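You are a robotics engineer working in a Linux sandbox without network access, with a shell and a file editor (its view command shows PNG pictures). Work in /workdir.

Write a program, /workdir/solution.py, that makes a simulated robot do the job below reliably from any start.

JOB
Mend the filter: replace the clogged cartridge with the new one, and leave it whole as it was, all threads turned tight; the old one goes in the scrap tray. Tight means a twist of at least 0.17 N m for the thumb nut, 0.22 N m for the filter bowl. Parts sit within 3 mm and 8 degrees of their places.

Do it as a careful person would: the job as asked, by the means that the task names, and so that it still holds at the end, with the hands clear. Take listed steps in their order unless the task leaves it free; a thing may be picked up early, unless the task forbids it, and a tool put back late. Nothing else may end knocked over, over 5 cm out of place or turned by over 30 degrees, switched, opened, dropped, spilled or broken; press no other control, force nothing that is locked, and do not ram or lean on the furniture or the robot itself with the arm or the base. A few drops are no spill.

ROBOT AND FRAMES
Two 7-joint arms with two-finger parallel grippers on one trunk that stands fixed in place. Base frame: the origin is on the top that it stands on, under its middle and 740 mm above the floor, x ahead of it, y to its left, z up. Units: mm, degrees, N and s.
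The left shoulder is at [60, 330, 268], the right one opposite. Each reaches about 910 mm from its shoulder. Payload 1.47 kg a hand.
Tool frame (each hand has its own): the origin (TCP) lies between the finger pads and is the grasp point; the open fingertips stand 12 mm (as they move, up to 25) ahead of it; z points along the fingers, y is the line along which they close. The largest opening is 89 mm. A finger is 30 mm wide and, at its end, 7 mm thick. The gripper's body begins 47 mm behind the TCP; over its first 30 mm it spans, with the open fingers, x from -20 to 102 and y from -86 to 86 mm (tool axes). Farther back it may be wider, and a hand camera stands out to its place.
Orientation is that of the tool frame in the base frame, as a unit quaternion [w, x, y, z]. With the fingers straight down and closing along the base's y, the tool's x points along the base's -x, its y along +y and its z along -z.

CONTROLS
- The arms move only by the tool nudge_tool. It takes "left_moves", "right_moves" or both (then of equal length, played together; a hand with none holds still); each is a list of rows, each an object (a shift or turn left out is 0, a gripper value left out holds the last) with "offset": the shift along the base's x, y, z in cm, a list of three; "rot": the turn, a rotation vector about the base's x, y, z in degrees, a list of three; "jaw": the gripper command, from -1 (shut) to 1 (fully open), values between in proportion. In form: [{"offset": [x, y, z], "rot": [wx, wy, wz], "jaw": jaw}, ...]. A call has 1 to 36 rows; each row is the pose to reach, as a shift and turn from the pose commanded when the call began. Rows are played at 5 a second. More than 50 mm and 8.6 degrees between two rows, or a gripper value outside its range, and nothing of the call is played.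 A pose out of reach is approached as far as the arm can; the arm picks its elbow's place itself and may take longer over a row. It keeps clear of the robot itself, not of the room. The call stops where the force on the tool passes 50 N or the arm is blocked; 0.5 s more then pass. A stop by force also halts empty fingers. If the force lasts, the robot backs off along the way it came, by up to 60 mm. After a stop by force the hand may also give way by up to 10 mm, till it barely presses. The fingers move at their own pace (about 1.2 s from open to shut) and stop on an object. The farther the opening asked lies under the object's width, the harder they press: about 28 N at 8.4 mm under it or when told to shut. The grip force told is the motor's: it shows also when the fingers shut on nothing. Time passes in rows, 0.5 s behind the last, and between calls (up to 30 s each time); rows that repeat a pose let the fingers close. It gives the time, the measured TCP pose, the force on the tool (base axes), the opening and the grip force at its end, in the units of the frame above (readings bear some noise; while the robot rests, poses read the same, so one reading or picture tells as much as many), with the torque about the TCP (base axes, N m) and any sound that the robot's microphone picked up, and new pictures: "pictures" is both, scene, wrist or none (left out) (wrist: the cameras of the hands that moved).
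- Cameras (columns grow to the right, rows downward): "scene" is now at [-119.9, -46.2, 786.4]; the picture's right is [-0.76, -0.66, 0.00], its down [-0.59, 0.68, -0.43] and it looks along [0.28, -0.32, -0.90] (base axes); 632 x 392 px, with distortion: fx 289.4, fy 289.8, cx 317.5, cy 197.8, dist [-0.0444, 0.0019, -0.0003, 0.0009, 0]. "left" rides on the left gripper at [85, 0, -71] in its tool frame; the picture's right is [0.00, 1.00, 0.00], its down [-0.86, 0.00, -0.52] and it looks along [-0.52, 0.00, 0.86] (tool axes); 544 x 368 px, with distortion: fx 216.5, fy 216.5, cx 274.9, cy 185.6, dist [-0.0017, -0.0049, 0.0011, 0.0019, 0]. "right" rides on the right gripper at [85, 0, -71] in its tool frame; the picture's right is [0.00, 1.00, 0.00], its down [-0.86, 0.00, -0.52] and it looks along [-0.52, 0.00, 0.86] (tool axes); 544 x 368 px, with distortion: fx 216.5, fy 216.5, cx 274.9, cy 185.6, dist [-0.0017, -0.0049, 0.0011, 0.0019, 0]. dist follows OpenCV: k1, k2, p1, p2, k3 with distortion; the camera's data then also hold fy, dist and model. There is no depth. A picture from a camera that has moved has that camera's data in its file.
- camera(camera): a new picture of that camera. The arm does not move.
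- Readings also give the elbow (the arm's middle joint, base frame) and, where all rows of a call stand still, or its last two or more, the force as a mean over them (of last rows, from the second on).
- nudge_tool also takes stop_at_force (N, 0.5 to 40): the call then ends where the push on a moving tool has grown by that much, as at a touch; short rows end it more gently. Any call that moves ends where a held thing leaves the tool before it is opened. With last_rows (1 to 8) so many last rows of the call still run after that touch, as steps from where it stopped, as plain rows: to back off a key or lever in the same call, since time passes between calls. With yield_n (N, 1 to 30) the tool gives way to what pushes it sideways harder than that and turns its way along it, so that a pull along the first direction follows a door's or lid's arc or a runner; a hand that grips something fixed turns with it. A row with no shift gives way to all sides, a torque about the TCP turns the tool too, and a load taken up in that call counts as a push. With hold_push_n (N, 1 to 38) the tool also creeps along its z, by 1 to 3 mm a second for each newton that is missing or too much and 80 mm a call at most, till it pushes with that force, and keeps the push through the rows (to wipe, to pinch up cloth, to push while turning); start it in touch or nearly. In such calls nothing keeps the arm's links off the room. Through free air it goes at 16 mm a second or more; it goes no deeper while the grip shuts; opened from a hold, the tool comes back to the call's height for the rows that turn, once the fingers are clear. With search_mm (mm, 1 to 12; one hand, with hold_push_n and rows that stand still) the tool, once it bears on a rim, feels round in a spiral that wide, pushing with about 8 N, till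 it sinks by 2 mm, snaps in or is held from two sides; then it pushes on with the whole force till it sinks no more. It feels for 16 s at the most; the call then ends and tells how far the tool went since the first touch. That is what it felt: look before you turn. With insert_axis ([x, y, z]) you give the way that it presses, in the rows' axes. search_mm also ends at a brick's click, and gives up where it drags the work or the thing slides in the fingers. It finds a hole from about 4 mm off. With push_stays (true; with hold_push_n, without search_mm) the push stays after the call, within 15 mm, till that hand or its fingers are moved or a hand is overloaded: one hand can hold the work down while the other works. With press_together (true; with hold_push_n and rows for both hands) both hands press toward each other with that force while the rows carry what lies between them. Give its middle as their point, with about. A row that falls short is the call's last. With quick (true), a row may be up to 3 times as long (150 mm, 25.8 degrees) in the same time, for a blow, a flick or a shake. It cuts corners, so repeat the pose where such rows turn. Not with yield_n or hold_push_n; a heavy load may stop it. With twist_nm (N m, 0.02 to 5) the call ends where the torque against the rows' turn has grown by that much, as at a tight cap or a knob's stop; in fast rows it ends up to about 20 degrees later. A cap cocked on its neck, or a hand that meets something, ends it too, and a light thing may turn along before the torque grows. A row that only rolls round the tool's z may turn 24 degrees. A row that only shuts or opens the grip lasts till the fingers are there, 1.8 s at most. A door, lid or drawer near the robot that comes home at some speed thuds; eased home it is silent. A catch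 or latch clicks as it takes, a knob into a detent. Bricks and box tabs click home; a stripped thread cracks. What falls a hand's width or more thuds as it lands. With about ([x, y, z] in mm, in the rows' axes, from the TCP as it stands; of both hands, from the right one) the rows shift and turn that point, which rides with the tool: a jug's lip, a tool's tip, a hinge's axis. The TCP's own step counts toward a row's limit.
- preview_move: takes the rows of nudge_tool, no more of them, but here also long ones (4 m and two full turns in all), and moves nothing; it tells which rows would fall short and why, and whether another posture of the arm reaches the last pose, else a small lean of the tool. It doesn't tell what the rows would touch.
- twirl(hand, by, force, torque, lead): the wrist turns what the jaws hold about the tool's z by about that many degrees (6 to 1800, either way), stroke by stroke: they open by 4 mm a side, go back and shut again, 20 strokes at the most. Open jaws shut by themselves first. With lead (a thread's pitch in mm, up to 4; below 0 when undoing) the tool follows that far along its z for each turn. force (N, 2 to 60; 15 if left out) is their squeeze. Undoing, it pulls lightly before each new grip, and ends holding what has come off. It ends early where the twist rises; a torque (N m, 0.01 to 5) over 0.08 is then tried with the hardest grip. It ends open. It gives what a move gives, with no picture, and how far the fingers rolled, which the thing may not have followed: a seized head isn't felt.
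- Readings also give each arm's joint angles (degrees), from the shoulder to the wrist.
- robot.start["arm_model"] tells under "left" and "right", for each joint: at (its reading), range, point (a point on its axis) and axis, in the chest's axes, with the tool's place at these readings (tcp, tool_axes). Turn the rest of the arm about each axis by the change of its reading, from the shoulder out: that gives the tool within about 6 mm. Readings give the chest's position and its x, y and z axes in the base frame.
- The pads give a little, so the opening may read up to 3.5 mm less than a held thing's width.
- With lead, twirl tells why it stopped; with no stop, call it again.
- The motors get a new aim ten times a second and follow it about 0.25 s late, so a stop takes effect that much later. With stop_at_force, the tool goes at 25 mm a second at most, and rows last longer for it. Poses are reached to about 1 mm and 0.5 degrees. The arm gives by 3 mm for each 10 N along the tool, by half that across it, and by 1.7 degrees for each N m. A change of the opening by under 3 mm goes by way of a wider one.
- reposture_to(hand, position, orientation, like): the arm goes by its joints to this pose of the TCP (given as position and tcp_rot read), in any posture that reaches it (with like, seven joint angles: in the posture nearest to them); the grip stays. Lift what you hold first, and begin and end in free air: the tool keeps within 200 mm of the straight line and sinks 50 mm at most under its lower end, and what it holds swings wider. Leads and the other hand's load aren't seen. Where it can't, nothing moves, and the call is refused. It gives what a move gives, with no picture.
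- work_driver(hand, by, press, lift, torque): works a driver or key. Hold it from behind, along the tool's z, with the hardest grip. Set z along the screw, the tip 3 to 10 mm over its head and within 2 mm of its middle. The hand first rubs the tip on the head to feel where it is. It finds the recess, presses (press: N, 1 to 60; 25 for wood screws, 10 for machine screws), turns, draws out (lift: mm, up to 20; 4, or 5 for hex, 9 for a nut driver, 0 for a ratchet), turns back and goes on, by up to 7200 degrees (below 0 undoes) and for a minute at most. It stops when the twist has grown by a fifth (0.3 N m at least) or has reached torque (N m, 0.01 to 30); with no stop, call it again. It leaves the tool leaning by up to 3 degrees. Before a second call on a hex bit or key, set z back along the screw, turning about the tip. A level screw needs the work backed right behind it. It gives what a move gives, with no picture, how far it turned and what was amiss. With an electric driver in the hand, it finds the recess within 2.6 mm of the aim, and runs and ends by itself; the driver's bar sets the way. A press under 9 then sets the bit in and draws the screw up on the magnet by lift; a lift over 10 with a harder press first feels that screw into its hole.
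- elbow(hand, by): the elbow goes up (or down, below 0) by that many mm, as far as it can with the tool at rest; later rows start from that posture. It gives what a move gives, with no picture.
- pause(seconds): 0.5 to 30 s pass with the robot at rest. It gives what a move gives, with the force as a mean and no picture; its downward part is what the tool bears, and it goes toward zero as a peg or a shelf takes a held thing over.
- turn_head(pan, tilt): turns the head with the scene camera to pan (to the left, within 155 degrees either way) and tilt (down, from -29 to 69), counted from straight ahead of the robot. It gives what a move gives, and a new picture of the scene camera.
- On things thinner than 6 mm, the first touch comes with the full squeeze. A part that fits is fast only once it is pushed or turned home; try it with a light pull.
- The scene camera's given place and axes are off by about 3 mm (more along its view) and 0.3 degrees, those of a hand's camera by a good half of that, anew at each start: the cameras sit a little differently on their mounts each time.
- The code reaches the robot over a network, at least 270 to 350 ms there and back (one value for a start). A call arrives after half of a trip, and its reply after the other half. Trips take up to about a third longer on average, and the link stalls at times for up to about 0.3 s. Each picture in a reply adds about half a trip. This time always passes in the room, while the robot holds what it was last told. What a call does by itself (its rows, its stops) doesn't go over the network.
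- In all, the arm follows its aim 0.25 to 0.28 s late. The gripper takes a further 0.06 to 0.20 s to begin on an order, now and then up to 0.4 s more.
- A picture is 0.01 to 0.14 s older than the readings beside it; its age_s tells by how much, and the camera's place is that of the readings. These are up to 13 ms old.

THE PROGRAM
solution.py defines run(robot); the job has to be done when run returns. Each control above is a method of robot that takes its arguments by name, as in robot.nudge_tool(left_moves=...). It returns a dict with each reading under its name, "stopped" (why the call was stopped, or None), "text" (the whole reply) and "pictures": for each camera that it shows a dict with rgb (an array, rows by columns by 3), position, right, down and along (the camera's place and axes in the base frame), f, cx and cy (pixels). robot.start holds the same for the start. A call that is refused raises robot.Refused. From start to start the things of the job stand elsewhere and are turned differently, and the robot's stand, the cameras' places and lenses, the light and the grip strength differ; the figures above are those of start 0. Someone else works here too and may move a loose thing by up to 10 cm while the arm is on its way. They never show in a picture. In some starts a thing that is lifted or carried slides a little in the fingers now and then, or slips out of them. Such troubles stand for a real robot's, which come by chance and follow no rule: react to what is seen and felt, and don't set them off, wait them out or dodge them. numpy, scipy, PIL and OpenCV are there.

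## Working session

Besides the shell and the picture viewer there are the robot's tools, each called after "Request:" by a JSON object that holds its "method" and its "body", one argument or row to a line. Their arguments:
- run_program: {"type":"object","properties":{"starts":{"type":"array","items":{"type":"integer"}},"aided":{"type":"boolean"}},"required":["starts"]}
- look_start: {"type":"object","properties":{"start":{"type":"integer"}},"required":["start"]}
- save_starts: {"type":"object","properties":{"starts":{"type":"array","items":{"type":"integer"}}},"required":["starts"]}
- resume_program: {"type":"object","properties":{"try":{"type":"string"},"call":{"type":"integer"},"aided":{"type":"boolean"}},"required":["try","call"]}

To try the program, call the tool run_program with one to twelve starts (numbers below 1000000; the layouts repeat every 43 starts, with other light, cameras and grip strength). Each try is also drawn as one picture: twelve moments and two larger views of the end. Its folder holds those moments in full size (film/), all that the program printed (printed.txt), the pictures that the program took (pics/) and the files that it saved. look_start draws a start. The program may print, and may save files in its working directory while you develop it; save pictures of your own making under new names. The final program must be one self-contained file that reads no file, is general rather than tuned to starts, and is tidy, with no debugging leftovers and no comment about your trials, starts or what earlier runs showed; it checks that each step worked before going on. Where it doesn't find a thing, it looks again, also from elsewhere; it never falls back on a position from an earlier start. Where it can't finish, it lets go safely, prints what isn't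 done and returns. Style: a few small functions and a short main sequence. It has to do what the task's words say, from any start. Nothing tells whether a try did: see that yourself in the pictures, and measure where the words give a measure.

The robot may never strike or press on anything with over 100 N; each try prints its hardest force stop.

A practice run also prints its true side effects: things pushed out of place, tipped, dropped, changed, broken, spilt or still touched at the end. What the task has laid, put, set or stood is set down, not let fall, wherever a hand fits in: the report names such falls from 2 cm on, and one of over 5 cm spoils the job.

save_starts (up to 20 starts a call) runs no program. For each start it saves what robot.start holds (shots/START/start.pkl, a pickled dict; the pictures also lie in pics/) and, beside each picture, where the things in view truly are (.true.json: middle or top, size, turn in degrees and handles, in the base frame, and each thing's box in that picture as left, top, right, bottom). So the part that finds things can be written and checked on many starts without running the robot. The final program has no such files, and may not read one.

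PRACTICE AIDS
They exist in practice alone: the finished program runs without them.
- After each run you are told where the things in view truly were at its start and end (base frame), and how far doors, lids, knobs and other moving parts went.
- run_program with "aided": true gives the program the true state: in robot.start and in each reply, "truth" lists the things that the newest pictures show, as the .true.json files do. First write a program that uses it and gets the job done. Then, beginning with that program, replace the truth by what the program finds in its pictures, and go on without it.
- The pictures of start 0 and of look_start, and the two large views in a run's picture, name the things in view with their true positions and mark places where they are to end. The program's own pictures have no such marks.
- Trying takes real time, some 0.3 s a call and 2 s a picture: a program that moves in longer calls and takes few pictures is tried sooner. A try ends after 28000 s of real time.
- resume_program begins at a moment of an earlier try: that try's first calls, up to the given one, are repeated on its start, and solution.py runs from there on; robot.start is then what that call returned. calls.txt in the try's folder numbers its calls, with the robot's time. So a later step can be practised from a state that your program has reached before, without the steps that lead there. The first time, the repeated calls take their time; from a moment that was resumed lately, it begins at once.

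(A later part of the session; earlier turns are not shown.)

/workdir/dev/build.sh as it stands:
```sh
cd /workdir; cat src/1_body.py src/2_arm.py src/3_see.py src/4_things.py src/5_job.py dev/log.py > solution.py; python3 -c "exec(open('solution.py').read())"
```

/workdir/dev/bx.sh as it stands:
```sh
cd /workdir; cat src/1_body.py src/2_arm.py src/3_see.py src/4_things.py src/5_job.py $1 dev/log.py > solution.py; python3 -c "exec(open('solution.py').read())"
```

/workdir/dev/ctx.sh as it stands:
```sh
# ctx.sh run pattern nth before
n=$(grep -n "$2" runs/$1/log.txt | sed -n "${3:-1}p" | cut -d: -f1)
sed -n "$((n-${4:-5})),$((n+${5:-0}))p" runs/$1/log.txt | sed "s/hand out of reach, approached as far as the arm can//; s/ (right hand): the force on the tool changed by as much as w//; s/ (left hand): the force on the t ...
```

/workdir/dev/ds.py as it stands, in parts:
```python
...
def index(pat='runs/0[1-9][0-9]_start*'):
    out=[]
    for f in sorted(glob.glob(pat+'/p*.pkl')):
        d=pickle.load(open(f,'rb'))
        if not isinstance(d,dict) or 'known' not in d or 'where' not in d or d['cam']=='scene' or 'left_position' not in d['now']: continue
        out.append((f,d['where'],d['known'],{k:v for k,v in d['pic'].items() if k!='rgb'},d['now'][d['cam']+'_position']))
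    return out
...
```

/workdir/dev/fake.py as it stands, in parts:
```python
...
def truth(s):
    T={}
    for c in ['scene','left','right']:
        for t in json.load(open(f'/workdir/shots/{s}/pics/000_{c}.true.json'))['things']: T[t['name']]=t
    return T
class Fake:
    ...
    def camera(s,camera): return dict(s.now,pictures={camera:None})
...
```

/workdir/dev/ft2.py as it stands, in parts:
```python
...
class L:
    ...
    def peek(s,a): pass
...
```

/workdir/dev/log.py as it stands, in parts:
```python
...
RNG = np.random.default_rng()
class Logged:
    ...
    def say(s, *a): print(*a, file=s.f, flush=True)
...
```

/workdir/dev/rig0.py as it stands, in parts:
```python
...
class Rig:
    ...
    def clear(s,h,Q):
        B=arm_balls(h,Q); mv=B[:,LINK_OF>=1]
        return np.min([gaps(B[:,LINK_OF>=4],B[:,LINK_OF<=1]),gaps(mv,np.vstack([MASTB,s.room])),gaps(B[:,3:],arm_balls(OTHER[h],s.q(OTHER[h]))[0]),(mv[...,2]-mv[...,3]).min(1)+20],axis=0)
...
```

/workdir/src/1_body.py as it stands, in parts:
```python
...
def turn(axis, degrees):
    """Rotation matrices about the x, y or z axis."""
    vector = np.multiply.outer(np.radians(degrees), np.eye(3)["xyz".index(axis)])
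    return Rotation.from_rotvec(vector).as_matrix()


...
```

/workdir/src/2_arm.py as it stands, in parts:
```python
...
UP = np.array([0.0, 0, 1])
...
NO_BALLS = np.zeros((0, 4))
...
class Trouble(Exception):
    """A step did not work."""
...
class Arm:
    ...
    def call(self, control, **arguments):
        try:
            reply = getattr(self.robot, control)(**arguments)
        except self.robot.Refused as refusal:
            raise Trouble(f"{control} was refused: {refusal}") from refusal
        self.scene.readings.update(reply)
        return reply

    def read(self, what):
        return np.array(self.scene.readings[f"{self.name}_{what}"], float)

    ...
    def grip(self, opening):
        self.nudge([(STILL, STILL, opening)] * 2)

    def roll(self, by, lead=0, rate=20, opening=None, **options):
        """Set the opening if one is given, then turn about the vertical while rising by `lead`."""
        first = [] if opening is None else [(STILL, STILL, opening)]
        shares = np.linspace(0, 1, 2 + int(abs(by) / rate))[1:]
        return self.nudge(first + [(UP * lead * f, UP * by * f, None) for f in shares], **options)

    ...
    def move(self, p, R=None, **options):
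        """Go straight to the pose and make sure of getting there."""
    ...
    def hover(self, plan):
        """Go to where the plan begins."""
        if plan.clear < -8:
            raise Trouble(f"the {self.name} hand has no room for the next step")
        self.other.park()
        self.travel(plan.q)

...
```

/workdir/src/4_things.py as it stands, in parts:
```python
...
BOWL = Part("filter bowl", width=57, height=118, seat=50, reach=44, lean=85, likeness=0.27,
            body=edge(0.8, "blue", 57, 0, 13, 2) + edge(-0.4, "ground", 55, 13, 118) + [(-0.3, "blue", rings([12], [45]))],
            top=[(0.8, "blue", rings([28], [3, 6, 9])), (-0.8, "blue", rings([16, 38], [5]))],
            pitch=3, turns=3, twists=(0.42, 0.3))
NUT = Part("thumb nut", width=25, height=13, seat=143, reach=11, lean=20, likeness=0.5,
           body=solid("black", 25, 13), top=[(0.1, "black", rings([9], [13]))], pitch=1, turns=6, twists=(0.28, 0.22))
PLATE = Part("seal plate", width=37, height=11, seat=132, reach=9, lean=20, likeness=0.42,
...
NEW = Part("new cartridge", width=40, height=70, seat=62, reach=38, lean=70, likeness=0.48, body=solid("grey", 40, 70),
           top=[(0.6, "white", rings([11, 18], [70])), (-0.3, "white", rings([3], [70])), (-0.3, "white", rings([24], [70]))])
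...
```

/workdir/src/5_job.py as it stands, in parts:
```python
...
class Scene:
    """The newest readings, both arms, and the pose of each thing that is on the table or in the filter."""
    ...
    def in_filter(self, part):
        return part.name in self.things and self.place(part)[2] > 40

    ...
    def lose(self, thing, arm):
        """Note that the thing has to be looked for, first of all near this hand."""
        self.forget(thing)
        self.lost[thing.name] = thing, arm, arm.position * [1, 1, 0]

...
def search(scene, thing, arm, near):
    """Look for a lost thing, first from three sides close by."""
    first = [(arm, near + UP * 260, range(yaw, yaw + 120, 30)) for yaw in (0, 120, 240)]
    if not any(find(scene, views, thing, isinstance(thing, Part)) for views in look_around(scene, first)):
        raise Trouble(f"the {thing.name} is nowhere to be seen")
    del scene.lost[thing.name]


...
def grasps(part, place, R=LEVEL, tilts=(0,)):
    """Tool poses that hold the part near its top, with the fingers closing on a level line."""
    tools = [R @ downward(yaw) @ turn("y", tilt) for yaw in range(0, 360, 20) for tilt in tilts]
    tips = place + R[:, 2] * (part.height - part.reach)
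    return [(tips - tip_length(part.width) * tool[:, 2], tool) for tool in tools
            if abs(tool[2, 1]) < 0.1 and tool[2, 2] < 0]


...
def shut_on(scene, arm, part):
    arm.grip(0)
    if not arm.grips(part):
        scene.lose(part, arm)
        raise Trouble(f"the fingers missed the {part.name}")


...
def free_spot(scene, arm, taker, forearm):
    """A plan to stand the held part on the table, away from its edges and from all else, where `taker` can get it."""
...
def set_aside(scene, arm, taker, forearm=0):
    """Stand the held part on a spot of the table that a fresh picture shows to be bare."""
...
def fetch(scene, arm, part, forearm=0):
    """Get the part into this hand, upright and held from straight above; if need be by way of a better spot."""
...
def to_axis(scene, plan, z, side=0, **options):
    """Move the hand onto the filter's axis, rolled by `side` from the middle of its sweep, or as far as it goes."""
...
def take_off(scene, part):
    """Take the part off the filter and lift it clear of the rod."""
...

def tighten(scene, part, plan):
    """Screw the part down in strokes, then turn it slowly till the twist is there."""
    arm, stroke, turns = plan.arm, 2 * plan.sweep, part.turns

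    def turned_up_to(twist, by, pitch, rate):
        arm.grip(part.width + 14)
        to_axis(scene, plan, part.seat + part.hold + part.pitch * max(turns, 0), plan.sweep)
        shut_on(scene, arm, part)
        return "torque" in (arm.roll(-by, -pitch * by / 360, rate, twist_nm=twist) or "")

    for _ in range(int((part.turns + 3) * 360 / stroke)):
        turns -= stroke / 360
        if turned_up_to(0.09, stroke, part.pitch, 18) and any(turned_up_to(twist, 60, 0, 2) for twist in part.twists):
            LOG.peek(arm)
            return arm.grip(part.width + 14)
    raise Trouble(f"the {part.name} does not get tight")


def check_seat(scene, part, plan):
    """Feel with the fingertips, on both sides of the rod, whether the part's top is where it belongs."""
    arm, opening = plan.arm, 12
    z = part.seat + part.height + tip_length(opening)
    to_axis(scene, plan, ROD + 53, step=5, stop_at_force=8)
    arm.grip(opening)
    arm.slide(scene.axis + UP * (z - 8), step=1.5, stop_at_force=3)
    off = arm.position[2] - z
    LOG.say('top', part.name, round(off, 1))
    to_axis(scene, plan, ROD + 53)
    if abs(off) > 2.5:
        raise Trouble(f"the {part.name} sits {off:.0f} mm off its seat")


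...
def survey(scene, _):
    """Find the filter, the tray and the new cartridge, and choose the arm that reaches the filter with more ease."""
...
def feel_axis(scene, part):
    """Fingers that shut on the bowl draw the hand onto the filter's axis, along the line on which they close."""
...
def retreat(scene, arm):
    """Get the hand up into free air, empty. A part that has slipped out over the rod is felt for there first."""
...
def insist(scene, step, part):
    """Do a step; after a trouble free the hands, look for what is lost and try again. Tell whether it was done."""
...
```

Request:
{"method": "resume_program", "body": {
  "try": "runs/023_start1",
  "call": 434,
  "aided": true
}}

```text
start 1: the program ran to its end; ended at 1118 s after 53 calls; force stops 0; side effects: none; picture: runs/031_start1/film.png
truly, at the start (base frame, mm): new cartridge middle [235.0, 207.0, 35.0], turned 140.0 degrees; seal plate middle [150.0, 180.0, 137.0], turned 90.0 degrees; thumb nut middle [150.0, 180.0, 149.0], turned 90.0 degrees; filter bowl middle [150.0, 180.0, 109.0], turned 90.0 degrees; clogged cartridge middle [150.0, 180.0, 97.0], turned 90.0 degrees; scrap tray top [150.0, -150.0, 4.0], turned 90.0 degrees
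truly, at the end (base frame, mm): new cartridge middle [150.0, 180.0, 97.0], turned 135.0 degrees; seal plate middle [151.0, 179.0, 138.0], turned 66.0 degrees; thumb nut middle [150.0, 180.0, 150.0], turned 123.0 degrees; filter bowl middle [271.0, 70.0, 59.0], turned -154.0 degrees; clogged cartridge middle [166.0, -118.0, 39.0], turned 70.0 degrees; scrap tray middle [150.0, -150.0, 20.0], turned 90.0 degrees; leaflet middle [-147.0, 431.0, 133.0], turned 77.0 degrees
0.09 T0 0.00 T -0.07 hand 63 w 24.3 part 149.0 86.0 STOP
twirl 40 0.9 part 86.0 66.0 hand -40 t 7 None {'fingers rolled': 40.0, 'strokes': 1}
twirl 40 0.9 part 66.0 59.0 hand -40 t 8 None {'fingers rolled': 40.0, 'strokes': 1}
twirl 40 0.5 part 59.0 58.0 hand -40 t 8 None {'fingers rolled': 40.0, 'strokes': 1}
twirl 40 0.24 part 58.0 58.0 hand -4 t 13 the twist at the wrist rose to the torque asked for {'fingers rolled': 1.0, 'strokes': 2}
twirl 40 0.3 part -157.0 162.0 hand -40 t 7 None {'fingers rolled': 40.0, 'strokes': 1}
twirl 40 0.3 part 162.0 123.0 hand -40 t 7 None {'fingers rolled': 40.0, 'strokes': 1}
```

```bash
cd /workdir; python3 - <<'E'
s=open('src/5_job.py').read()
a=s.index('def tighten('); b=s.index('def check_seat(')
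s=s[:a]+'''def tighten(scene, part, plan):
    """Screw the part down in strokes. Where the twist rises, turn it tight, and try again whether it bears that twist."""
    arm, stroke, turns = plan.arm, 2 * plan.sweep, part.turns

    def set_fingers(side):
        arm.grip(part.width + 14)
        to_axis(scene, plan, part.seat + part.hold + part.pitch * max(turns, 0), side)

    def bears(twist):
        set_fingers(25)
        reply = arm.call("twirl", hand=arm.name, by=40, force=30, torque=twist, lead=part.pitch)
        LOG.peek(arm)
        return "torque" in (reply["stopped"] or "")

    for _ in range(int((part.turns + 3) * 360 / stroke)):
        turns -= stroke / 360
        set_fingers(plan.sweep)
        shut_on(scene, arm, part)
        if "torque" in (arm.roll(-stroke, -part.pitch * stroke / 360, 18, twist_nm=0.09) or ""):
            bears(part.twists[0])
            if any(map(bears, part.twists)):
                return arm.grip(part.width + 14)
    raise Trouble(f"the {part.name} does not get tight")


'''+s[b:]
open('src/5_job.py','w').write(s)
s=open('src/4_things.py').read()
s=s.replace('twists=(0.42, 0.3)','twists=(0.4, 0.3)').replace('twists=(0.28, 0.22)','twists=(0.3, 0.24)')
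open('src/4_things.py','w').write(s)
E
cat > dev/x6.py <<'E'


def topple(scene, part):
    arm = scene.worker
    if scene.in_filter(part): take_off(scene, part)
    else: fetch(scene, arm, part)
    for _ in range(12):
        _, spot = free_spot(scene, arm, arm, 0)
        spot = spot + np.r_[RNG.uniform(-40, 40, 2), 0]
        R = turn('z', RNG.uniform(0, 360)) @ turn('y', 48)
        foot = spot - R[:, 2] * [1, 1, 0] * part.height / 2 + UP * (part.width * 0.4 + 8)
        load = arm.load
        plan = arm.plan(grasps(part, foot, R), 110, 0, part.width + 30)
        if plan.clear > 5: break
    arm.hover(plan)
    arm.move(plan.p + UP * 110, plan.R); arm.move(plan.p, plan.R, step=8)
    arm.grip(part.width + 30); arm.held, arm.load = None, NO_BALLS
    arm.move(plan.p + UP * 130, plan.R)
    scene.lose(part, arm)
    LOG.camera(camera=arm.name); LOG.camera(camera='scene'); LOG.say('TOPPLED', LOG.truth.get(part.name))


def recover(scene, part):
    for lost in list(scene.lost.values()):
        search(scene, *lost)
    fetch(scene, scene.worker, part)
    set_aside(scene, scene.worker, scene.worker)
    LOG.say('RECOVERED', LOG.truth.get(part.name))


def run(robot):
    scene = Scene(robot)
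    survey(scene, None); feel_axis(scene, BOWL)
    for part in (BOWL, NEW):
        topple(scene, part)
        ok = insist(scene, recover, part); scene.lost.clear()
        print(part.name, ok, 't%.0f' % scene.readings['t'], end='; ')
        for arm in scene.arms.values(): retreat(scene, arm)
E
sh dev/bx.sh dev/x6.py
```

```text
(no output)
```

Request:
{"method": "run_program", "body": {
  "starts": [0,1,3,8,12,14,19,24],
  "aided": true
}}

```text
start 0: the program ran to its end; ended at 1646 s after 643 calls; force stops 0; side effects: wf new on the floor; picture: runs/032_start0/film.png
truly, at the start (base frame, mm): new cartridge middle [109.0, 79.0, 35.0], turned 99.0 degrees; seal plate middle [0.0, -170.0, 137.0], turned 90.0 degrees; thumb nut middle [0.0, -170.0, 149.0], turned 90.0 degrees; filter bowl middle [0.0, -170.0, 109.0], turned 90.0 degrees; clogged cartridge middle [0.0, -170.0, 97.0], turned 90.0 degrees; scrap tray top [0.0, -500.0, 4.0], turned 90.0 degrees
truly, at the end (base frame, mm): seal plate middle [0.0, -170.0, 137.0], turned 90.0 degrees; thumb nut middle [0.0, -170.0, 149.0], turned 90.0 degrees; filter bowl middle [180.0, -221.0, 59.0], turned -19.0 degrees; clogged cartridge middle [0.0, -170.0, 97.0], turned 90.0 degrees; scrap tray top [0.0, -500.0, 4.0], turned 90.0 degrees
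filter bowl True t503; new cartridge False t1646;

start 1: the program ran to its end; ended at 499 s after 199 calls; force stops 0; side effects: wf new is still touched; picture: runs/032_start1/film.png
truly, at the start (base frame, mm): new cartridge middle [235.0, 207.0, 35.0], turned 140.0 degrees; seal plate middle [150.0, 180.0, 137.0], turned 90.0 degrees; thumb nut middle [150.0, 180.0, 149.0], turned 90.0 degrees; filter bowl middle [150.0, 180.0, 109.0], turned 90.0 degrees; clogged cartridge middle [150.0, 180.0, 97.0], turned 90.0 degrees; scrap tray top [150.0, -150.0, 4.0], turned 90.0 degrees
truly, at the end (base frame, mm): new cartridge middle [237.0, 206.0, 170.0], turned 139.0 degrees; seal plate middle [150.0, 180.0, 137.0], turned 90.0 degrees; thumb nut middle [150.0, 180.0, 149.0], turned 90.0 degrees; filter bowl middle [280.0, 20.0, 59.0], turned 16.0 degrees; clogged cartridge middle [150.0, 180.0, 97.0], turned 90.0 degrees; scrap tray middle [150.0, -150.0, 20.0], turned 90.0 degrees
filter bowl True t468; CRASH Trouble('the right hand has no room for the next step')

start 3: the program ran to its end; ended at 808 s after 303 calls; force stops 0; side effects: none; picture: runs/032_start3/film.png
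truly, at the start (base frame, mm): new cartridge middle [121.0, 7.0, 35.0], turned -127.0 degrees; seal plate middle [100.0, 170.0, 137.0], turned -90.0 degrees; thumb nut middle [100.0, 170.0, 149.0], turned -90.0 degrees; filter bowl middle [100.0, 170.0, 109.0], turned -90.0 degrees; clogged cartridge middle [100.0, 170.0, 97.0], turned -90.0 degrees; scrap tray top [100.0, 500.0, 4.0], turned -90.0 degrees; leaflet middle [360.0, -172.0, 133.0], turned -81.0 degrees; scrap tray middle [100.0, 500.0, 20.0], turned -90.0 degrees
truly, at the end (base frame, mm): 
filter bowl True t499; new cartridge True t806;

start 8: the program ran to its end; ended at 791 s after 314 calls; force stops 0; side effects: none; picture: runs/032_start8/film.png
truly, at the start (base frame, mm): new cartridge middle [210.0, 358.0, 35.0], turned -82.0 degrees; thumb nut middle [150.0, 180.0, 149.0], turned 90.0 degrees; filter bowl middle [150.0, 180.0, 109.0], turned 90.0 degrees; clogged cartridge middle [150.0, 180.0, 97.0], turned 90.0 degrees; scrap tray top [150.0, -150.0, 4.0], turned 90.0 degrees; scrap tray middle [150.0, -150.0, 20.0], turned 90.0 degrees
truly, at the end (base frame, mm): 
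filter bowl True t474; new cartridge True t788;

start 12: the program ran to its end; ended at 585 s after 248 calls; force stops 0; side effects: wf new is still touched; picture: runs/032_start12/film.png
truly, at the start (base frame, mm): new cartridge middle [207.0, -50.0, 35.0], turned -54.0 degrees; seal plate middle [150.0, -220.0, 137.0], turned 90.0 degrees; thumb nut middle [150.0, -220.0, 149.0], turned 90.0 degrees; filter bowl middle [150.0, -220.0, 109.0], turned 90.0 degrees; clogged cartridge middle [150.0, -220.0, 97.0], turned 90.0 degrees; scrap tray top [150.0, -550.0, 4.0], turned 90.0 degrees; scrap tray middle [150.0, -550.0, 20.0], turned 90.0 degrees
truly, at the end (base frame, mm): new cartridge middle [208.0, 6.0, 169.0], turned -84.0 degrees; seal plate middle [150.0, -220.0, 137.0], turned 90.0 degrees; thumb nut middle [150.0, -220.0, 149.0], turned 90.0 degrees; filter bowl middle [277.0, -277.0, 59.0], turned 36.0 degrees; clogged cartridge middle [150.0, -220.0, 97.0], turned 90.0 degrees; scrap tray top [150.0, -550.0, 4.0], turned 90.0 degrees; leaflet middle [-174.0, 92.0, 133.0], turned 87.0 degrees
filter bowl True t533; CRASH Trouble('the left hand has no room for the next step')

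start 14: the program ran to its end; ended at 239 s after 113 calls; force stops 0; side effects: wf bowl is still touched; picture: runs/032_start14/film.png
truly, at the start (base frame, mm): new cartridge middle [127.0, -7.0, 35.0], turned 57.0 degrees; seal plate middle [150.0, 220.0, 137.0], turned -90.0 degrees; thumb nut middle [150.0, 220.0, 149.0], turned -90.0 degrees; filter bowl middle [150.0, 220.0, 109.0], turned -90.0 degrees; clogged cartridge middle [150.0, 220.0, 97.0], turned -90.0 degrees; leaflet middle [416.0, -133.0, 133.0], turned -96.0 degrees; scrap tray middle [150.0, 550.0, 20.0], turned -90.0 degrees
truly, at the end (base frame, mm): new cartridge middle [127.0, -7.0, 35.0], turned 57.0 degrees; seal plate middle [150.0, 220.0, 137.0], turned -90.0 degrees; thumb nut middle [150.0, 220.0, 149.0], turned -90.0 degrees; filter bowl middle [150.0, 220.0, 118.0], turned -77.0 degrees; clogged cartridge middle [150.0, 220.0, 97.0], turned -90.0 degrees; scrap tray top [150.0, 550.0, 4.0], turned -90.0 degrees; scrap tray middle [150.0, 550.0, 20.0], turned -90.0 degrees; leaflet middle [416.0, -133.0, 133.0], turned -96.0 degrees
CRASH Trouble("the right hand stopped 125 mm short (stopped in row 6 (right hand): the force on the tool changed by as much as was asked; the commanded pose now lies on the row's line, as far along as the t

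start 19: the program ran to its end; ended at 479 s after 196 calls; force stops 0; side effects: none; picture: runs/032_start19/film.png
truly, at the start (base frame, mm): new cartridge middle [220.0, -330.0, 35.0], turned -151.0 degrees; seal plate middle [150.0, -180.0, 137.0], turned -90.0 degrees; thumb nut middle [150.0, -180.0, 149.0], turned -90.0 degrees; filter bowl middle [150.0, -180.0, 109.0], turned -90.0 degrees; clogged cartridge middle [150.0, -180.0, 97.0], turned -90.0 degrees; leaflet middle [429.0, -394.0, 133.0], turned -93.0 degrees; scrap tray middle [150.0, 150.0, 20.0], turned -90.0 degrees
truly, at the end (base frame, mm): new cartridge middle [249.0, -483.0, 20.0], turned -28.0 degrees; seal plate middle [150.0, -180.0, 137.0], turned -90.0 degrees; thumb nut middle [150.0, -180.0, 149.0], turned -90.0 degrees; filter bowl middle [270.0, -80.0, 59.0], turned 39.0 degrees; clogged cartridge middle [150.0, -180.0, 97.0], turned -90.0 degrees; leaflet middle [429.0, -394.0, 133.0], turned -93.0 degrees
filter bowl True t438; CRASH Trouble('the new cartridge is not in the left hand')

start 24: the program ran to its end; ended at 758 s after 299 calls; force stops 0; side effects: none; picture: runs/032_start24/film.png
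truly, at the start (base frame, mm): new cartridge middle [126.0, 69.0, 35.0], turned -173.0 degrees; seal plate middle [200.0, -220.0, 137.0], turned 90.0 degrees; thumb nut middle [200.0, -220.0, 149.0], turned 90.0 degrees; filter bowl middle [200.0, -220.0, 109.0], turned 90.0 degrees; clogged cartridge middle [200.0, -220.0, 97.0], turned 90.0 degrees; scrap tray middle [200.0, -550.0, 20.0], turned 90.0 degrees
truly, at the end (base frame, mm): new cartridge middle [280.0, -61.0, 35.0], turned -73.0 degrees; filter bowl middle [71.0, -159.0, 59.0], turned -153.0 degrees; clogged cartridge middle [200.0, -220.0, 97.0], turned 90.0 degrees; scrap tray top [200.0, -550.0, 4.0], turned 90.0 degrees
filter bowl True t460; new cartridge True t755;
```

```bash
cd /workdir; sh dev/ctx.sh 032_start14 CRASH 1 12 0 190; echo; grep "TROUBLE\|TOPPLED\|RECOV\|^fetch\|^spot" runs/032_start0/log.txt | cut -c1-170; echo;  sh dev/ctx.sh 032_start19 CRASH 1 5 0 190
```

```text
102 t219 r slide<held_fast<unscrew<take_off [150. 219.9 153.6] yaw5 tilt0 F [ 0.2 -0.7 -0.8] Tz 0.09 w 56.7 27.7 q {saf: 8} STOP 4 (right hand): the force on the tool changed by as much as [
103 t221 r roll<unscrew<take_off<topple [150.1 220.4 153.3] yaw-86 tilt0 F [0.7 0.5 0.5] Tz -0.02 w 71.2 0.0 q [20.0, -110.0]
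104 t222 r to_axis<unscrew [149.9 220.1 153.6] yaw-86 tilt0 F [ 1.1 -0.2 -0.7] Tz 0.0 w 71.2 0.1 q [20.0, -110.0]
105 t224 r grip<shut_on<unscrew<take_off [150. 220.2 153.8] yaw-86 tilt0 F [0.1 0.1 0.1] Tz 0.0 w 56.9 27.5 q [20.0, -180.0]
106 t226 r roll<unscrew<take_off<topple [149.8 219.8 154.6] yaw5 tilt0 F [0.2 0.8 0.1] Tz 0.01 w 56.9 27.5 q [110.0, -80.0]
107 t228 r slide<held_fast<unscrew<take_off [149.8 219.8 154.6] yaw5 tilt0 F [ 0. 0. -0.5] Tz 0.07 w 56.9 27.1 q {saf: 8} STOP 4 (right hand): the force on the tool changed by as much as [11
108 t230 r roll<unscrew<take_off<topple [149.4 219.5 154.7] yaw-86 tilt0 F [0.4 0.3 0.2] Tz 0.0 w 71.2 0.1 q [10.0, -110.0]
109 t231 r to_axis<unscrew [150.4 220.2 153.3] yaw-86 tilt0 F [-0.1 -0.9 -0.5] Tz 0.0 w 71.2 0.0 q [10.0, -110.0]
110 t233 r grip<shut_on<unscrew<take_off [149.9 220.2 153.5] yaw-86 tilt0 F [-0.1 -0.1 0.3] Tz 0.03 w 57.0 26.6 q [10.0, -180.0]
111 t235 r roll<unscrew<take_off<topple [149.8 220.2 154.9] yaw5 tilt0 F [-0.2 0.4 1. ] Tz 0.0 w 57.0 27.4 q [110.0, -80.0]
112 t237 r slide<held_fast<unscrew<take_off [150. 219.9 164.9] yaw5 tilt0 F [0.6 0.7 0.4] Tz 0.04 w 57.0 27.5 q {saf: 8} [100.0, -80.0]
113 t239 r take_off<topple [150.2 220.1 179.1] yaw5 tilt0 F [ 0.1 1.2 -2.5] Tz -0.03 w 56.5 26.8 q {saf: 15} STOP 6 (right hand): the force on the tool changed by as much as [100.0, -80.0]
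CRASH Traceback (most recent call last):

spot filter bowl [ 140. -140.    0.] 41 23 1
spot filter bowl [ 140. -140.    0.] 41 23 1
spot filter bowl [ 140. -140.    0.] 41 23 1
TOPPLED {'name': 'filter bowl', 'centre': [155.0, -131.0, 29.0], 'size': [57.0, 57.0, 118.0], 'yaw': 132.0, 'tilt': 90, 'foot_top_z': [-11.0, 69.0]}
fetch filter bowl left 35.3 0 [-16.7  17.1  94.6 125.6 -15.8  54.2 130. ]
spot filter bowl [ 140. -140.    0.] 40 19 1
spot filter bowl [ 140. -190.    0.] 24 19 1
spot filter bowl [150. -90.   0.] 40 19 2
spot filter bowl [ 180. -220.    0.] 36 19 2
fetch filter bowl left 22.7 45 [ 87.1  18.1 -11.3  93.7   3.8  68.6 115. ]
spot filter bowl [ 180. -220.    0.] 42 23 2
RECOVERED {'name': 'filter bowl', 'centre': [180.0, -221.0, 59.0], 'size': [57.0, 57.0, 118.0], 'yaw': -19.0, 'tilt': 0, 'foot_top_z': [0.0, 118.0]}
fetch new cartridge left 13.7 0 [ 80.9 -43.9  -2.2 159.4  -1.7  64.5 160. ]
spot new cartridge [180. -50.   0.] 37 27 2
spot new cartridge [180. -50.   0.] 37 27 2
spot new cartridge [180. -50.   0.] 37 27 2
TOPPLED {'name': 'new cartridge', 'centre': [104.0, -611.0, -720.0], 'size': [40.0, 40.0, 70.0], 'yaw': 165.0, 'tilt': 90, 'foot_top_z': [-748.0, -692.0]}
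TROUBLE the new cartridge is nowhere to be seen
TROUBLE the new cartridge is nowhere to be seen
TROUBLE the new cartridge is nowhere to be seen
TROUBLE the new cartridge is nowhere to be seen
fetch new cartridge right -42.7 0 [ 62.  -41.2  59.3 142.   58.3  73.1  70. ]
TROUBLE the right hand has no room for the next step
fetch new cartridge right -42.7 0 [ 62.  -41.2  59.3 142.   58.3  73.1  70. ]
TROUBLE the right hand has no room for the next step

194 t470 l pick<fetch [ 219.1 -331.4 190.5] yaw25 tilt0 F [ 0.4 0.7 -0.4] Tz 0.01 w 40.3 27.8 q [170.0, -80.0]
195 camera left peek<pick<fetch<topple new c(220,-331,170 y-151 t0)
 in hand new cartridge [ 0.9 0. -0.4] tilt 0
spot new cartridge [410. -60. 0.] 45 28 1
196 t478 l slide<follow<travel<hover [ 286. -309. 256.2] yaw10 tilt10 F [-0.7 0.4 0.7] Tz 0.02 w 0.0 16.8 q [78, 35, -10, 67, 3, 69, 79] STOP 11 (left hand): the held thing left the tool; th
CRASH Traceback (most recent call last):
```

```bash
cd /workdir; for s in 1 3 8 12 19 24; do echo "== $s"; grep "TROUBLE\|TOPPLED\|^fetch\|in hand\|BAD" runs/032_start$s/log.txt | sed "s/'box.*//; s/'name': //; s/'size.*'yaw/'yaw/" | cut -c1-150; done
```

```text
== 1
   in hand filter bowl [ 0.1 -0.3 -0.7] tilt 0
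TOPPLED {'filter bowl', 'centre': [231.0, 54.0, 29.0], 'yaw': 137.0, 'tilt': 90, 'foot_top_z': [-5.0, 62.0]}
fetch filter bowl left 34.2 0 [ 83.9 -24.6 -17.9 146.6 -13.9  59.6 -60. ]
   in hand filter bowl [-17.7  -0.2 -14.4] tilt 90
   in hand filter bowl [-17.9   0.1 -13.2] tilt 0
seen filter bowl 0.06 [270.6  73.1  59. ]   err [0.6 2.1] tilt 0 BAD
TROUBLE the filter bowl is not where it was
fetch filter bowl right 56.8 45 [-37.2  15.  104.9 119.8 -16.   65.   15. ]
   in hand filter bowl [ 0.2  0.2 -0.1] tilt 0
   in hand filter bowl [ 1.2  0.5 -0.6] tilt 0
fetch new cartridge right 14.5 0 [77.3 19.8 -6.6 97.5  2.5 62.7 10. ]
   in hand new cartridge [-0.4  0.1  0.3] tilt 0
== 3
   in hand filter bowl [ 0.3 -0.5  0.3] tilt 0
TOPPLED {'filter bowl', 'centre': [224.0, 269.0, 29.0], 'yaw': -93.0, 'tilt': 90, 'foot_top_z': [-9.0, 66.0]}
fetch filter bowl right 59.7 0 [74.7 34.4 -4.7 76.1  7.9 71.2 70. ]
   in hand filter bowl [-15.6  -0.6 -14.4] tilt 90
   in hand filter bowl [-15.9  -0.3 -14.4] tilt 0
seen filter bowl 0.18 [398.8 180.6  59. ]   err [-1.2  0.6] tilt 0 BAD
TROUBLE the filter bowl is not where it was
fetch filter bowl right 35.3 45 [60.2 28.8 -5.1 77.7  2.6 73.6 75. ]
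   in hand filter bowl [-0.8 -0.1 -0.4] tilt 0
   in hand filter bowl [-0.6  0.1 -0.2] tilt 0
fetch new cartridge right 5.9 0 [-44.8  23.2 119.3 134.6  -3.4  68.2  60. ]
   in hand new cartridge [-3.   0.1  1.3] tilt 0
   in hand new cartridge [-3.2 -0.5  1.3] tilt 0
fetch new cartridge right 42.7 45 [51.4 38.1 13.8 70.3 -8.9 72.6 85. ]
   in hand new cartridge [0.4 0.2 0.1] tilt 0
TOPPLED {'new cartridge', 'centre': [400.0, 194.0, 20.0], 'yaw': -74.0, 'tilt': 90, 'foot_top_z': [0.0, 41.0]}
fetch new cartridge right 33.4 0 [48.2 55.8  9.9 40.8  4.6 99.3 40. ]
   in hand new cartridge [ 5.3 -0.3  1.4] tilt 90
   in hand new cartridge [5.2 0.2 1.3] tilt 179
fetch new cartridge right 17.7 45 [110.5  42.6 -69.2  91.7  41.   74.8  15. ]
   in hand new cartridge [-0.7 -0.2 -0.1] tilt 180
   in hand new cartridge [-0.7  0.4  0. ] tilt 180
== 8
   in hand filter bowl [-0.1  0.1 -0.2] tilt 1
TOPPLED {'filter bowl', 'centre': [316.0, 116.0, 29.0], 'yaw': -176.0, 'tilt': 90, 'foot_top_z': [-9.0, 66.0]}
fetch filter bowl right 71.8 0 [ 98.1   6.7 -41.1 119.3   9.2  51.9 140. ]
   in hand filter bowl [-18.1  -0.8 -13.8] tilt 90
   in hand filter bowl [-17.6  -0.6 -14. ] tilt 2
seen filter bowl 0.22 [279.4 121.9  59. ]   err [-1.6  2.9] tilt 0 BAD
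TROUBLE the filter bowl is not where it was
fetch filter bowl right 60.6 45 [ 50.2   6.   14.2 109.5  -1.6  64.7  85. ]
   in hand filter bowl [0.6 0.2 0.1] tilt 0
   in hand filter bowl [ 1.3 -0.2 -0.5] tilt 0
fetch new cartridge right 28.5 0 [67.  55.5  8.5 42.5 13.1 81.8 90. ]
   in hand new cartridge [-0.2  0.   0.9] tilt 0
   in hand new cartridge [-0.6  0.1  1.1] tilt 0
fetch new cartridge right 62.7 45 [-31.3  14.3  97.2 124.4 -16.7  58.5  75. ]
   in hand new cartridge [ 0.1 -0.1  0.6] tilt 0
TOPPLED {'new cartridge', 'centre': [270.0, 18.0, 20.0], 'yaw': -16.0, 'tilt': 90, 'foot_top_z': [-3.0, 43.0]}
fetch new cartridge right 58.7 0 [ 57.7   7.7   3.6 114.4  -4.6  77.6 -10. ]
   in hand new cartridge [4.4 0.2 2.8] tilt 90
   in hand new cartridge [ 4.1 -0.4  2.5] tilt 180
fetch new cartridge right 58.1 45 [-27.1  13.8  93.4 123.4 -16.2  58.5  75. ]
   in hand new cartridge [0.1 0.3 0. ] tilt 180
   in hand new cartridge [-0.1  0.2  0.2] tilt 180
== 12
   in hand filter bowl [-0.4 -0.2 -0.3] tilt 0
TOPPLED {'filter bowl', 'centre': [246.0, -59.0, 28.0], 'yaw': 71.0, 'tilt': 90, 'foot_top_z': [-3.0, 59.0]}
fetch filter bowl right 13.2 0 [ 80.5 -28.6 -18.1 150.1 -16.   57.6 -90. ]
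   in hand filter bowl [-16.4   0.5 -13.3] tilt 90
   in hand filter bowl [-16.3   0.  -13.1] tilt 0
fetch filter bowl left 60.6 45 [ 68.5 -18.1 -16.8 134.1  -5.8  63.3  -5. ]
   in hand filter bowl [-4.3  0.4 -0.1] tilt 0
   in hand filter bowl [-4.4 -0.2  0.4] tilt 0
fetch new cartridge left 57.8 45 [-46.8  19.9 119.6 132.8 -20.2  58.9  65. ]
fetch new cartridge left 53.6 45 [ 64.1 -19.3   1.2 142.7   0.5  56.6  65. ]
   in hand new cartridge [ 1.  -0.3  0.3] tilt 0
== 19
   in hand filter bowl [-0.2  0.2  0.2] tilt 0
TOPPLED {'filter bowl', 'centre': [257.0, -42.0, 29.0], 'yaw': -122.0, 'tilt': 90, 'foot_top_z': [-12.0, 69.0]}
fetch filter bowl right 43.2 0 [ 70.6 -20.9  -8.4 144.9  -9.5  56.6 -80. ]
   in hand filter bowl [-16.1  -0.1 -11.5] tilt 90
   in hand filter bowl [-16.6  -0.4 -12.3] tilt 0
fetch filter bowl left 51.7 45 [150.9  21.5 -96.1 116.6  23.2  67.5   5. ]
   in hand filter bowl [0.1 0.1 0.5] tilt 0
   in hand filter bowl [ 0.1 -0.1  0.3] tilt 0
fetch new cartridge left 14.9 45 [78.5 47.1 -4.3 54.3  3.2 78.7 55. ]
   in hand new cartridge [ 0.9  0.  -0.4] tilt 0
== 24
   in hand filter bowl [-0.1 -0.5  0.4] tilt 0
TOPPLED {'filter bowl', 'centre': [318.0, -164.0, 29.0], 'yaw': -31.0, 'tilt': 90, 'foot_top_z': [-5.0, 62.0]}
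fetch filter bowl left 28.0 0 [ 57.2  23.2   9.9  93.3  -8.6  67.  -50. ]
   in hand filter bowl [-15.4   0.1 -13.1] tilt 90
   in hand filter bowl [-15.1   0.3 -12.9] tilt 0
seen filter bowl 0.26 [ 331.9 -161.2   59. ]   err [ 1.9 -0.2] tilt 0 BAD
TROUBLE the filter bowl is not where it was
fetch filter bowl left 59.3 45 [45.5 18.2 18.1 94.1 -6.  68.6 85. ]
   in hand filter bowl [ 0.6  0.2 -0.5] tilt 0
   in hand filter bowl [ 0.5 -0.6  0.2] tilt 0
fetch new cartridge left 15.1 0 [ 66.7 -40.3   7.7 157.2   5.6  62.9 130. ]
   in hand new cartridge [-2.2  0.4  0.2] tilt 0
TOPPLED {'new cartridge', 'centre': [320.0, -74.0, 20.0], 'yaw': 95.0, 'tilt': 90, 'foot_top_z': [-8.0, 48.0]}
fetch new cartridge left 58.7 0 [ 29.8  15.5  21.5 106.9  11.3  70.8  50. ]
   in hand new cartridge [ 0.7 -0.   3.9] tilt 90
TROUBLE the new cartridge is not in the left hand
fetch new cartridge left 58.7 0 [52.4 29.8  2.9 83.2  5.8 85.7 20. ]
   in hand new cartridge [2.  0.5 2.5] tilt 90
   in hand new cartridge [ 1.1 -0.   2.7] tilt 1
fetch new cartridge left 53.8 45 [ -32.1   16.4   96.7  124.3  -19.    59.1 -105. ]
   in hand new cartridge [ 0.4 -0.3 -0.6] tilt 0
   in hand new cartridge [ 0.5 -0.4  0. ] tilt 0
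```

```bash
cd /workdir; sh dev/build.sh; grep -n "^seen new" runs/032_start0/log.txt | cut -c1-140 | tail -14
```

```text
313:seen new cartridge 0.42 [-170.   -50.6   20. ] lying [37. 42.] err [-274.   560.4] tilt 90 BAD
361:seen new cartridge 0.40 [-170.6  -50.    20. ] lying [36. 40.] err [-274.6  561. ] tilt 90 BAD
380:seen new cartridge 0.40 [-151.9  433.1   20. ] lying [28. 40.] err [-255.9 1044.1] tilt 90 BAD
401:seen new cartridge 0.43 [ 33.8 -75.6  20. ] lying [33. 43.] err [-70.2 535.4] tilt 90 BAD
447:seen new cartridge 0.39 [ 35.6 -76.9  20. ] lying [35. 39.] err [-68.4 534.1] tilt 90 BAD
465:seen new cartridge 0.40 [-153.1  433.1   20. ] lying [29. 40.] err [-257.1 1044.1] tilt 90 BAD
486:seen new cartridge 0.44 [ -1.2 346.2  20. ] lying [32. 44.] err [-105.2  957.2] tilt 90 BAD
532:seen new cartridge 0.48 [-238.1  -85.6   35. ]  [48. 38.] err [-342.1  525.4] tilt 90 BAD
550:seen new cartridge 0.40 [-157.5  433.1   20. ] lying [28. 40.] err [-261.5 1044.1] tilt 90 BAD
571:seen new cartridge 0.42 [ 34.4 -76.2  20. ] lying [33. 42.] err [-69.6 534.8] tilt 90 BAD
617:seen new cartridge 0.44 [-150.   -57.5   35. ]  [44. 44.] err [-254.   553.5] tilt 90 BAD
635:seen new cartridge 0.43 [-161.2  433.1   20. ] lying [29. 43.] err [-265.2 1044.1] tilt 90 BAD
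656:seen new cartridge 0.44 [  -9.4 -352.5   20. ] lying [30. 44.] err [-113.4  258.5] tilt 90 BAD
705:seen new cartridge 0.53 [-238.1  -86.2   35. ]  [53. 34.] err [-342.1  524.8] tilt 90 BAD
```

Request:
{"method": "run_program", "body": {
  "starts": [45,47,48,50,53,54,56,59,60,61,64,65],
  "aided": true
}}

```text
start 45: the program ran to its end; ended at 1434 s after 581 calls; force stops 0; side effects: none; picture: runs/033_start45/film.png
truly, at the start (base frame, mm): new cartridge middle [260.0, 313.0, 35.0], turned -37.0 degrees; seal plate middle [150.0, 180.0, 137.0], turned 90.0 degrees; thumb nut middle [150.0, 180.0, 149.0], turned 90.0 degrees; filter bowl middle [150.0, 180.0, 109.0], turned 90.0 degrees; clogged cartridge middle [150.0, 180.0, 97.0], turned 90.0 degrees
truly, at the end (base frame, mm): new cartridge middle [150.0, 180.0, 97.0], turned 46.0 degrees; seal plate middle [150.0, 179.0, 137.0], turned 64.0 degrees; thumb nut middle [150.0, 180.0, 149.0], turned 127.0 degrees; filter bowl middle [150.0, 180.0, 109.0], turned -108.0 degrees; clogged cartridge middle [166.0, -119.0, 39.0], turned 70.0 degrees; scrap tray top [150.0, -150.0, 4.0], turned 90.0 degrees
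The filter is mended.

start 47: the program ran to its end; ended at 1425 s after 586 calls; force stops 0; side effects: none; picture: runs/033_start47/film.png
truly, at the start (base frame, mm): seal plate middle [0.0, -170.0, 137.0], turned 90.0 degrees; thumb nut middle [0.0, -170.0, 149.0], turned 90.0 degrees; filter bowl middle [0.0, -170.0, 109.0], turned 90.0 degrees; clogged cartridge middle [0.0, -170.0, 97.0], turned 90.0 degrees; scrap tray top [0.0, -500.0, 4.0], turned 90.0 degrees
truly, at the end (base frame, mm): new cartridge middle [0.0, -170.0, 97.0], turned 44.0 degrees; seal plate middle [0.0, -169.0, 137.0], turned 106.0 degrees; thumb nut middle [0.0, -170.0, 149.0], turned 80.0 degrees; filter bowl middle [0.0, -170.0, 109.0], turned -128.0 degrees; clogged cartridge middle [3.0, -499.0, 39.0], turned 4.0 degrees; scrap tray top [0.0, -500.0, 4.0], turned 90.0 degrees
The filter is mended.

start 48: the program ran to its end; ended at 1354 s after 558 calls; force stops 0; side effects: none; picture: runs/033_start48/film.png
truly, at the start (base frame, mm): new cartridge middle [416.0, -52.0, 35.0], turned 163.0 degrees; seal plate middle [350.0, -220.0, 137.0], turned 90.0 degrees; thumb nut middle [350.0, -220.0, 149.0], turned 90.0 degrees; filter bowl middle [350.0, -220.0, 109.0], turned 90.0 degrees; clogged cartridge middle [350.0, -220.0, 97.0], turned 90.0 degrees; scrap tray top [350.0, -550.0, 4.0], turned 90.0 degrees; leaflet middle [186.0, -9.0, 133.0], turned 88.0 degrees; scrap tray middle [350.0, -550.0, 20.0], turned 90.0 degrees
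truly, at the end (base frame, mm): new cartridge middle [350.0, -220.0, 97.0], turned 139.0 degrees; seal plate middle [350.0, -219.0, 137.0], turned 66.0 degrees; thumb nut middle [350.0, -220.0, 149.0], turned -175.0 degrees; filter bowl middle [350.0, -220.0, 109.0], turned -111.0 degrees; clogged cartridge middle [346.0, -548.0, 39.0], turned 14.0 degrees; scrap tray top [350.0, -550.0, 4.0], turned 90.0 degrees
The filter is mended.

start 50: the program ran to its end; ended at 1742 s after 693 calls; force stops 0; side effects: none; picture: runs/033_start50/film.png
truly, at the start (base frame, mm): seal plate middle [100.0, 170.0, 137.0], turned -90.0 degrees; thumb nut middle [100.0, 170.0, 149.0], turned -90.0 degrees; filter bowl middle [100.0, 170.0, 109.0], turned -90.0 degrees; clogged cartridge middle [100.0, 170.0, 97.0], turned -90.0 degrees; scrap tray top [100.0, 500.0, 4.0], turned -90.0 degrees; leaflet middle [336.0, -206.0, 133.0], turned -80.0 degrees
truly, at the end (base frame, mm): new cartridge middle [100.0, 170.0, 97.0], turned -102.0 degrees; seal plate middle [99.0, 170.0, 137.0], turned 105.0 degrees; thumb nut middle [100.0, 170.0, 149.0], turned -156.0 degrees; filter bowl middle [100.0, 170.0, 109.0], turned 38.0 degrees; clogged cartridge middle [97.0, 499.0, 39.0], turned -86.0 degrees; scrap tray top [100.0, 500.0, 4.0], turned -90.0 degrees
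The filter is mended.

start 53: the program ran to its end; ended at 1440 s after 622 calls; force stops 0; side effects: none; picture: runs/033_start53/film.png
truly, at the start (base frame, mm): new cartridge middle [174.0, -267.0, 35.0], turned 126.0 degrees; seal plate middle [100.0, -170.0, 137.0], turned 90.0 degrees; thumb nut middle [100.0, -170.0, 149.0], turned 90.0 degrees; filter bowl middle [100.0, -170.0, 109.0], turned 90.0 degrees; clogged cartridge middle [100.0, -170.0, 97.0], turned 90.0 degrees; scrap tray top [100.0, -500.0, 4.0], turned 90.0 degrees; scrap tray middle [100.0, -500.0, 20.0], turned 90.0 degrees
truly, at the end (base frame, mm): new cartridge middle [100.0, -170.0, 97.0], turned 142.0 degrees; seal plate middle [100.0, -169.0, 137.0], turned 104.0 degrees; thumb nut middle [100.0, -170.0, 149.0], turned -167.0 degrees; filter bowl middle [100.0, -170.0, 109.0], turned -146.0 degrees; clogged cartridge middle [98.0, -500.0, 39.0], turned 25.0 degrees; scrap tray top [100.0, -500.0, 4.0], turned 90.0 degrees
The filter is mended.

start 54: the program ran to its end; ended at 1213 s after 483 calls; force stops 0; side effects: none; picture: runs/033_start54/film.png
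truly, at the start (base frame, mm): new cartridge middle [101.0, -153.0, 35.0], turned -53.0 degrees; seal plate middle [0.0, -170.0, 137.0], turned 90.0 degrees; thumb nut middle [0.0, -170.0, 149.0], turned 90.0 degrees; filter bowl middle [0.0, -170.0, 109.0], turned 90.0 degrees; clogged cartridge middle [0.0, -170.0, 97.0], turned 90.0 degrees; scrap tray top [0.0, -500.0, 4.0], turned 90.0 degrees
truly, at the end (base frame, mm): new cartridge middle [0.0, -170.0, 97.0], turned -119.0 degrees; seal plate middle [-1.0, -170.0, 138.0], turned 82.0 degrees; thumb nut middle [-197.0, -149.0, 13.0], turned 96.0 degrees; filter bowl middle [-130.0, -221.0, 59.0], turned -39.0 degrees
Not done: put on: thumb nut; put on: filter bowl

start 56: the program ran to its end; ended at 1419 s after 575 calls; force stops 0; side effects: none; picture: runs/033_start56/film.png
truly, at the start (base frame, mm): new cartridge middle [257.0, 234.0, 35.0], turned -32.0 degrees; seal plate middle [150.0, 180.0, 137.0], turned 90.0 degrees; thumb nut middle [150.0, 180.0, 149.0], turned 90.0 degrees; filter bowl middle [150.0, 180.0, 109.0], turned 90.0 degrees; clogged cartridge middle [150.0, 180.0, 97.0], turned 90.0 degrees; scrap tray top [150.0, -150.0, 4.0], turned 90.0 degrees
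truly, at the end (base frame, mm): new cartridge middle [150.0, 180.0, 97.0], turned -69.0 degrees; seal plate middle [150.0, 180.0, 137.0], turned 45.0 degrees; thumb nut middle [150.0, 180.0, 149.0], turned -168.0 degrees; filter bowl middle [150.0, 180.0, 109.0], turned 133.0 degrees; clogged cartridge middle [147.0, -149.0, 39.0], turned 25.0 degrees; scrap tray top [150.0, -150.0, 4.0], turned 90.0 degrees
The filter is mended.

start 59: the program ran to its end; ended at 1371 s after 568 calls; force stops 0; side effects: none; picture: runs/033_start59/film.png
truly, at the start (base frame, mm): new cartridge middle [255.0, -229.0, 35.0], turned -178.0 degrees; seal plate middle [150.0, -180.0, 137.0], turned -90.0 degrees; thumb nut middle [150.0, -180.0, 149.0], turned -90.0 degrees; filter bowl middle [150.0, -180.0, 109.0], turned -90.0 degrees; clogged cartridge middle [150.0, -180.0, 97.0], turned -90.0 degrees; scrap tray top [150.0, 150.0, 4.0], turned -90.0 degrees; leaflet middle [427.0, -485.0, 133.0], turned -81.0 degrees; scrap tray middle [150.0, 150.0, 20.0], turned -90.0 degrees
truly, at the end (base frame, mm): new cartridge middle [150.0, -180.0, 97.0], turned -165.0 degrees; seal plate middle [150.0, -179.0, 137.0], turned -55.0 degrees; thumb nut middle [150.0, -180.0, 149.0], turned 23.0 degrees; filter bowl middle [150.0, -180.0, 109.0], turned 69.0 degrees; clogged cartridge middle [150.0, 147.0, 39.0], turned -14.0 degrees; scrap tray top [150.0, 150.0, 4.0], turned -90.0 degrees
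The filter is mended.

start 60: the program ran to its end; ended at 1612 s after 608 calls; force stops 0; side effects: none; picture: runs/033_start60/film.png
truly, at the start (base frame, mm): new cartridge middle [109.0, -86.0, 35.0], turned 27.0 degrees; seal plate middle [100.0, 170.0, 137.0], turned -90.0 degrees; thumb nut middle [100.0, 170.0, 149.0], turned -90.0 degrees; filter bowl middle [100.0, 170.0, 109.0], turned -90.0 degrees; clogged cartridge middle [100.0, 170.0, 97.0], turned -90.0 degrees; scrap tray top [100.0, 500.0, 4.0], turned -90.0 degrees; leaflet middle [323.0, 13.0, 133.0], turned -107.0 degrees; scrap tray middle [100.0, 500.0, 20.0], turned -90.0 degrees
truly, at the end (base frame, mm): new cartridge middle [100.0, 170.0, 97.0], turned 66.0 degrees; seal plate middle [101.0, 170.0, 137.0], turned -74.0 degrees; thumb nut middle [100.0, 170.0, 149.0], turned -106.0 degrees; filter bowl middle [100.0, 170.0, 109.0], turned -45.0 degrees; clogged cartridge middle [103.0, 498.0, 39.0], turned -108.0 degrees
The filter is mended.

start 61: the program ran to its end; ended at 1606 s after 668 calls; force stops 0; side effects: none; picture: runs/033_start61/film.png
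truly, at the start (base frame, mm): new cartridge middle [122.0, -12.0, 35.0], turned 177.0 degrees; seal plate middle [100.0, 170.0, 137.0], turned -90.0 degrees; thumb nut middle [100.0, 170.0, 149.0], turned -90.0 degrees; filter bowl middle [100.0, 170.0, 109.0], turned -90.0 degrees; clogged cartridge middle [100.0, 170.0, 97.0], turned -90.0 degrees; leaflet middle [392.0, -46.0, 133.0], turned -76.0 degrees; scrap tray middle [100.0, 500.0, 20.0], turned -90.0 degrees
truly, at the end (base frame, mm): new cartridge middle [100.0, 171.0, 97.0], turned 112.0 degrees; seal plate middle [100.0, 171.0, 137.0], turned -93.0 degrees; thumb nut middle [100.0, 170.0, 149.0], turned -158.0 degrees; filter bowl middle [100.0, 170.0, 109.0], turned 43.0 degrees; clogged cartridge middle [100.0, 502.0, 39.0], turned 32.0 degrees
The filter is mended.

start 64: the program ran to its end; ended at 1380 s after 576 calls; force stops 0; side effects: none; picture: runs/033_start64/film.png
truly, at the start (base frame, mm): new cartridge middle [218.0, -302.0, 35.0], turned -95.0 degrees; seal plate middle [150.0, -180.0, 137.0], turned -90.0 degrees; thumb nut middle [150.0, -180.0, 149.0], turned -90.0 degrees; filter bowl middle [150.0, -180.0, 109.0], turned -90.0 degrees; clogged cartridge middle [150.0, -180.0, 97.0], turned -90.0 degrees; leaflet middle [449.0, -373.0, 133.0], turned -77.0 degrees
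truly, at the end (base frame, mm): new cartridge middle [150.0, -180.0, 97.0], turned -118.0 degrees; seal plate middle [149.0, -180.0, 137.0], turned -55.0 degrees; thumb nut middle [150.0, -180.0, 149.0], turned 42.0 degrees; filter bowl middle [150.0, -180.0, 109.0], turned 49.0 degrees; clogged cartridge middle [152.0, 150.0, 39.0], turned -34.0 degrees; scrap tray top [150.0, 150.0, 4.0], turned -90.0 degrees
The filter is mended.

start 65: the program ran to its end; ended at 1231 s after 518 calls; force stops 0; side effects: none; picture: runs/033_start65/film.png
truly, at the start (base frame, mm): new cartridge middle [149.0, 42.0, 35.0], turned 76.0 degrees; seal plate middle [150.0, 180.0, 137.0], turned 90.0 degrees; thumb nut middle [150.0, 180.0, 149.0], turned 90.0 degrees; filter bowl middle [150.0, 180.0, 109.0], turned 90.0 degrees; clogged cartridge middle [150.0, 180.0, 97.0], turned 90.0 degrees; scrap tray top [150.0, -150.0, 4.0], turned 90.0 degrees
truly, at the end (base frame, mm): new cartridge middle [151.0, 180.0, 97.0], turned 73.0 degrees; seal plate middle [151.0, 180.0, 137.0], turned 65.0 degrees; thumb nut middle [150.0, 180.0, 149.0], turned 158.0 degrees; filter bowl middle [150.0, 180.0, 109.0], turned -154.0 degrees; clogged cartridge middle [169.0, -115.0, 39.0], turned 69.0 degrees; scrap tray top [150.0, -150.0, 4.0], turned 90.0 degrees
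The filter is mended.
```

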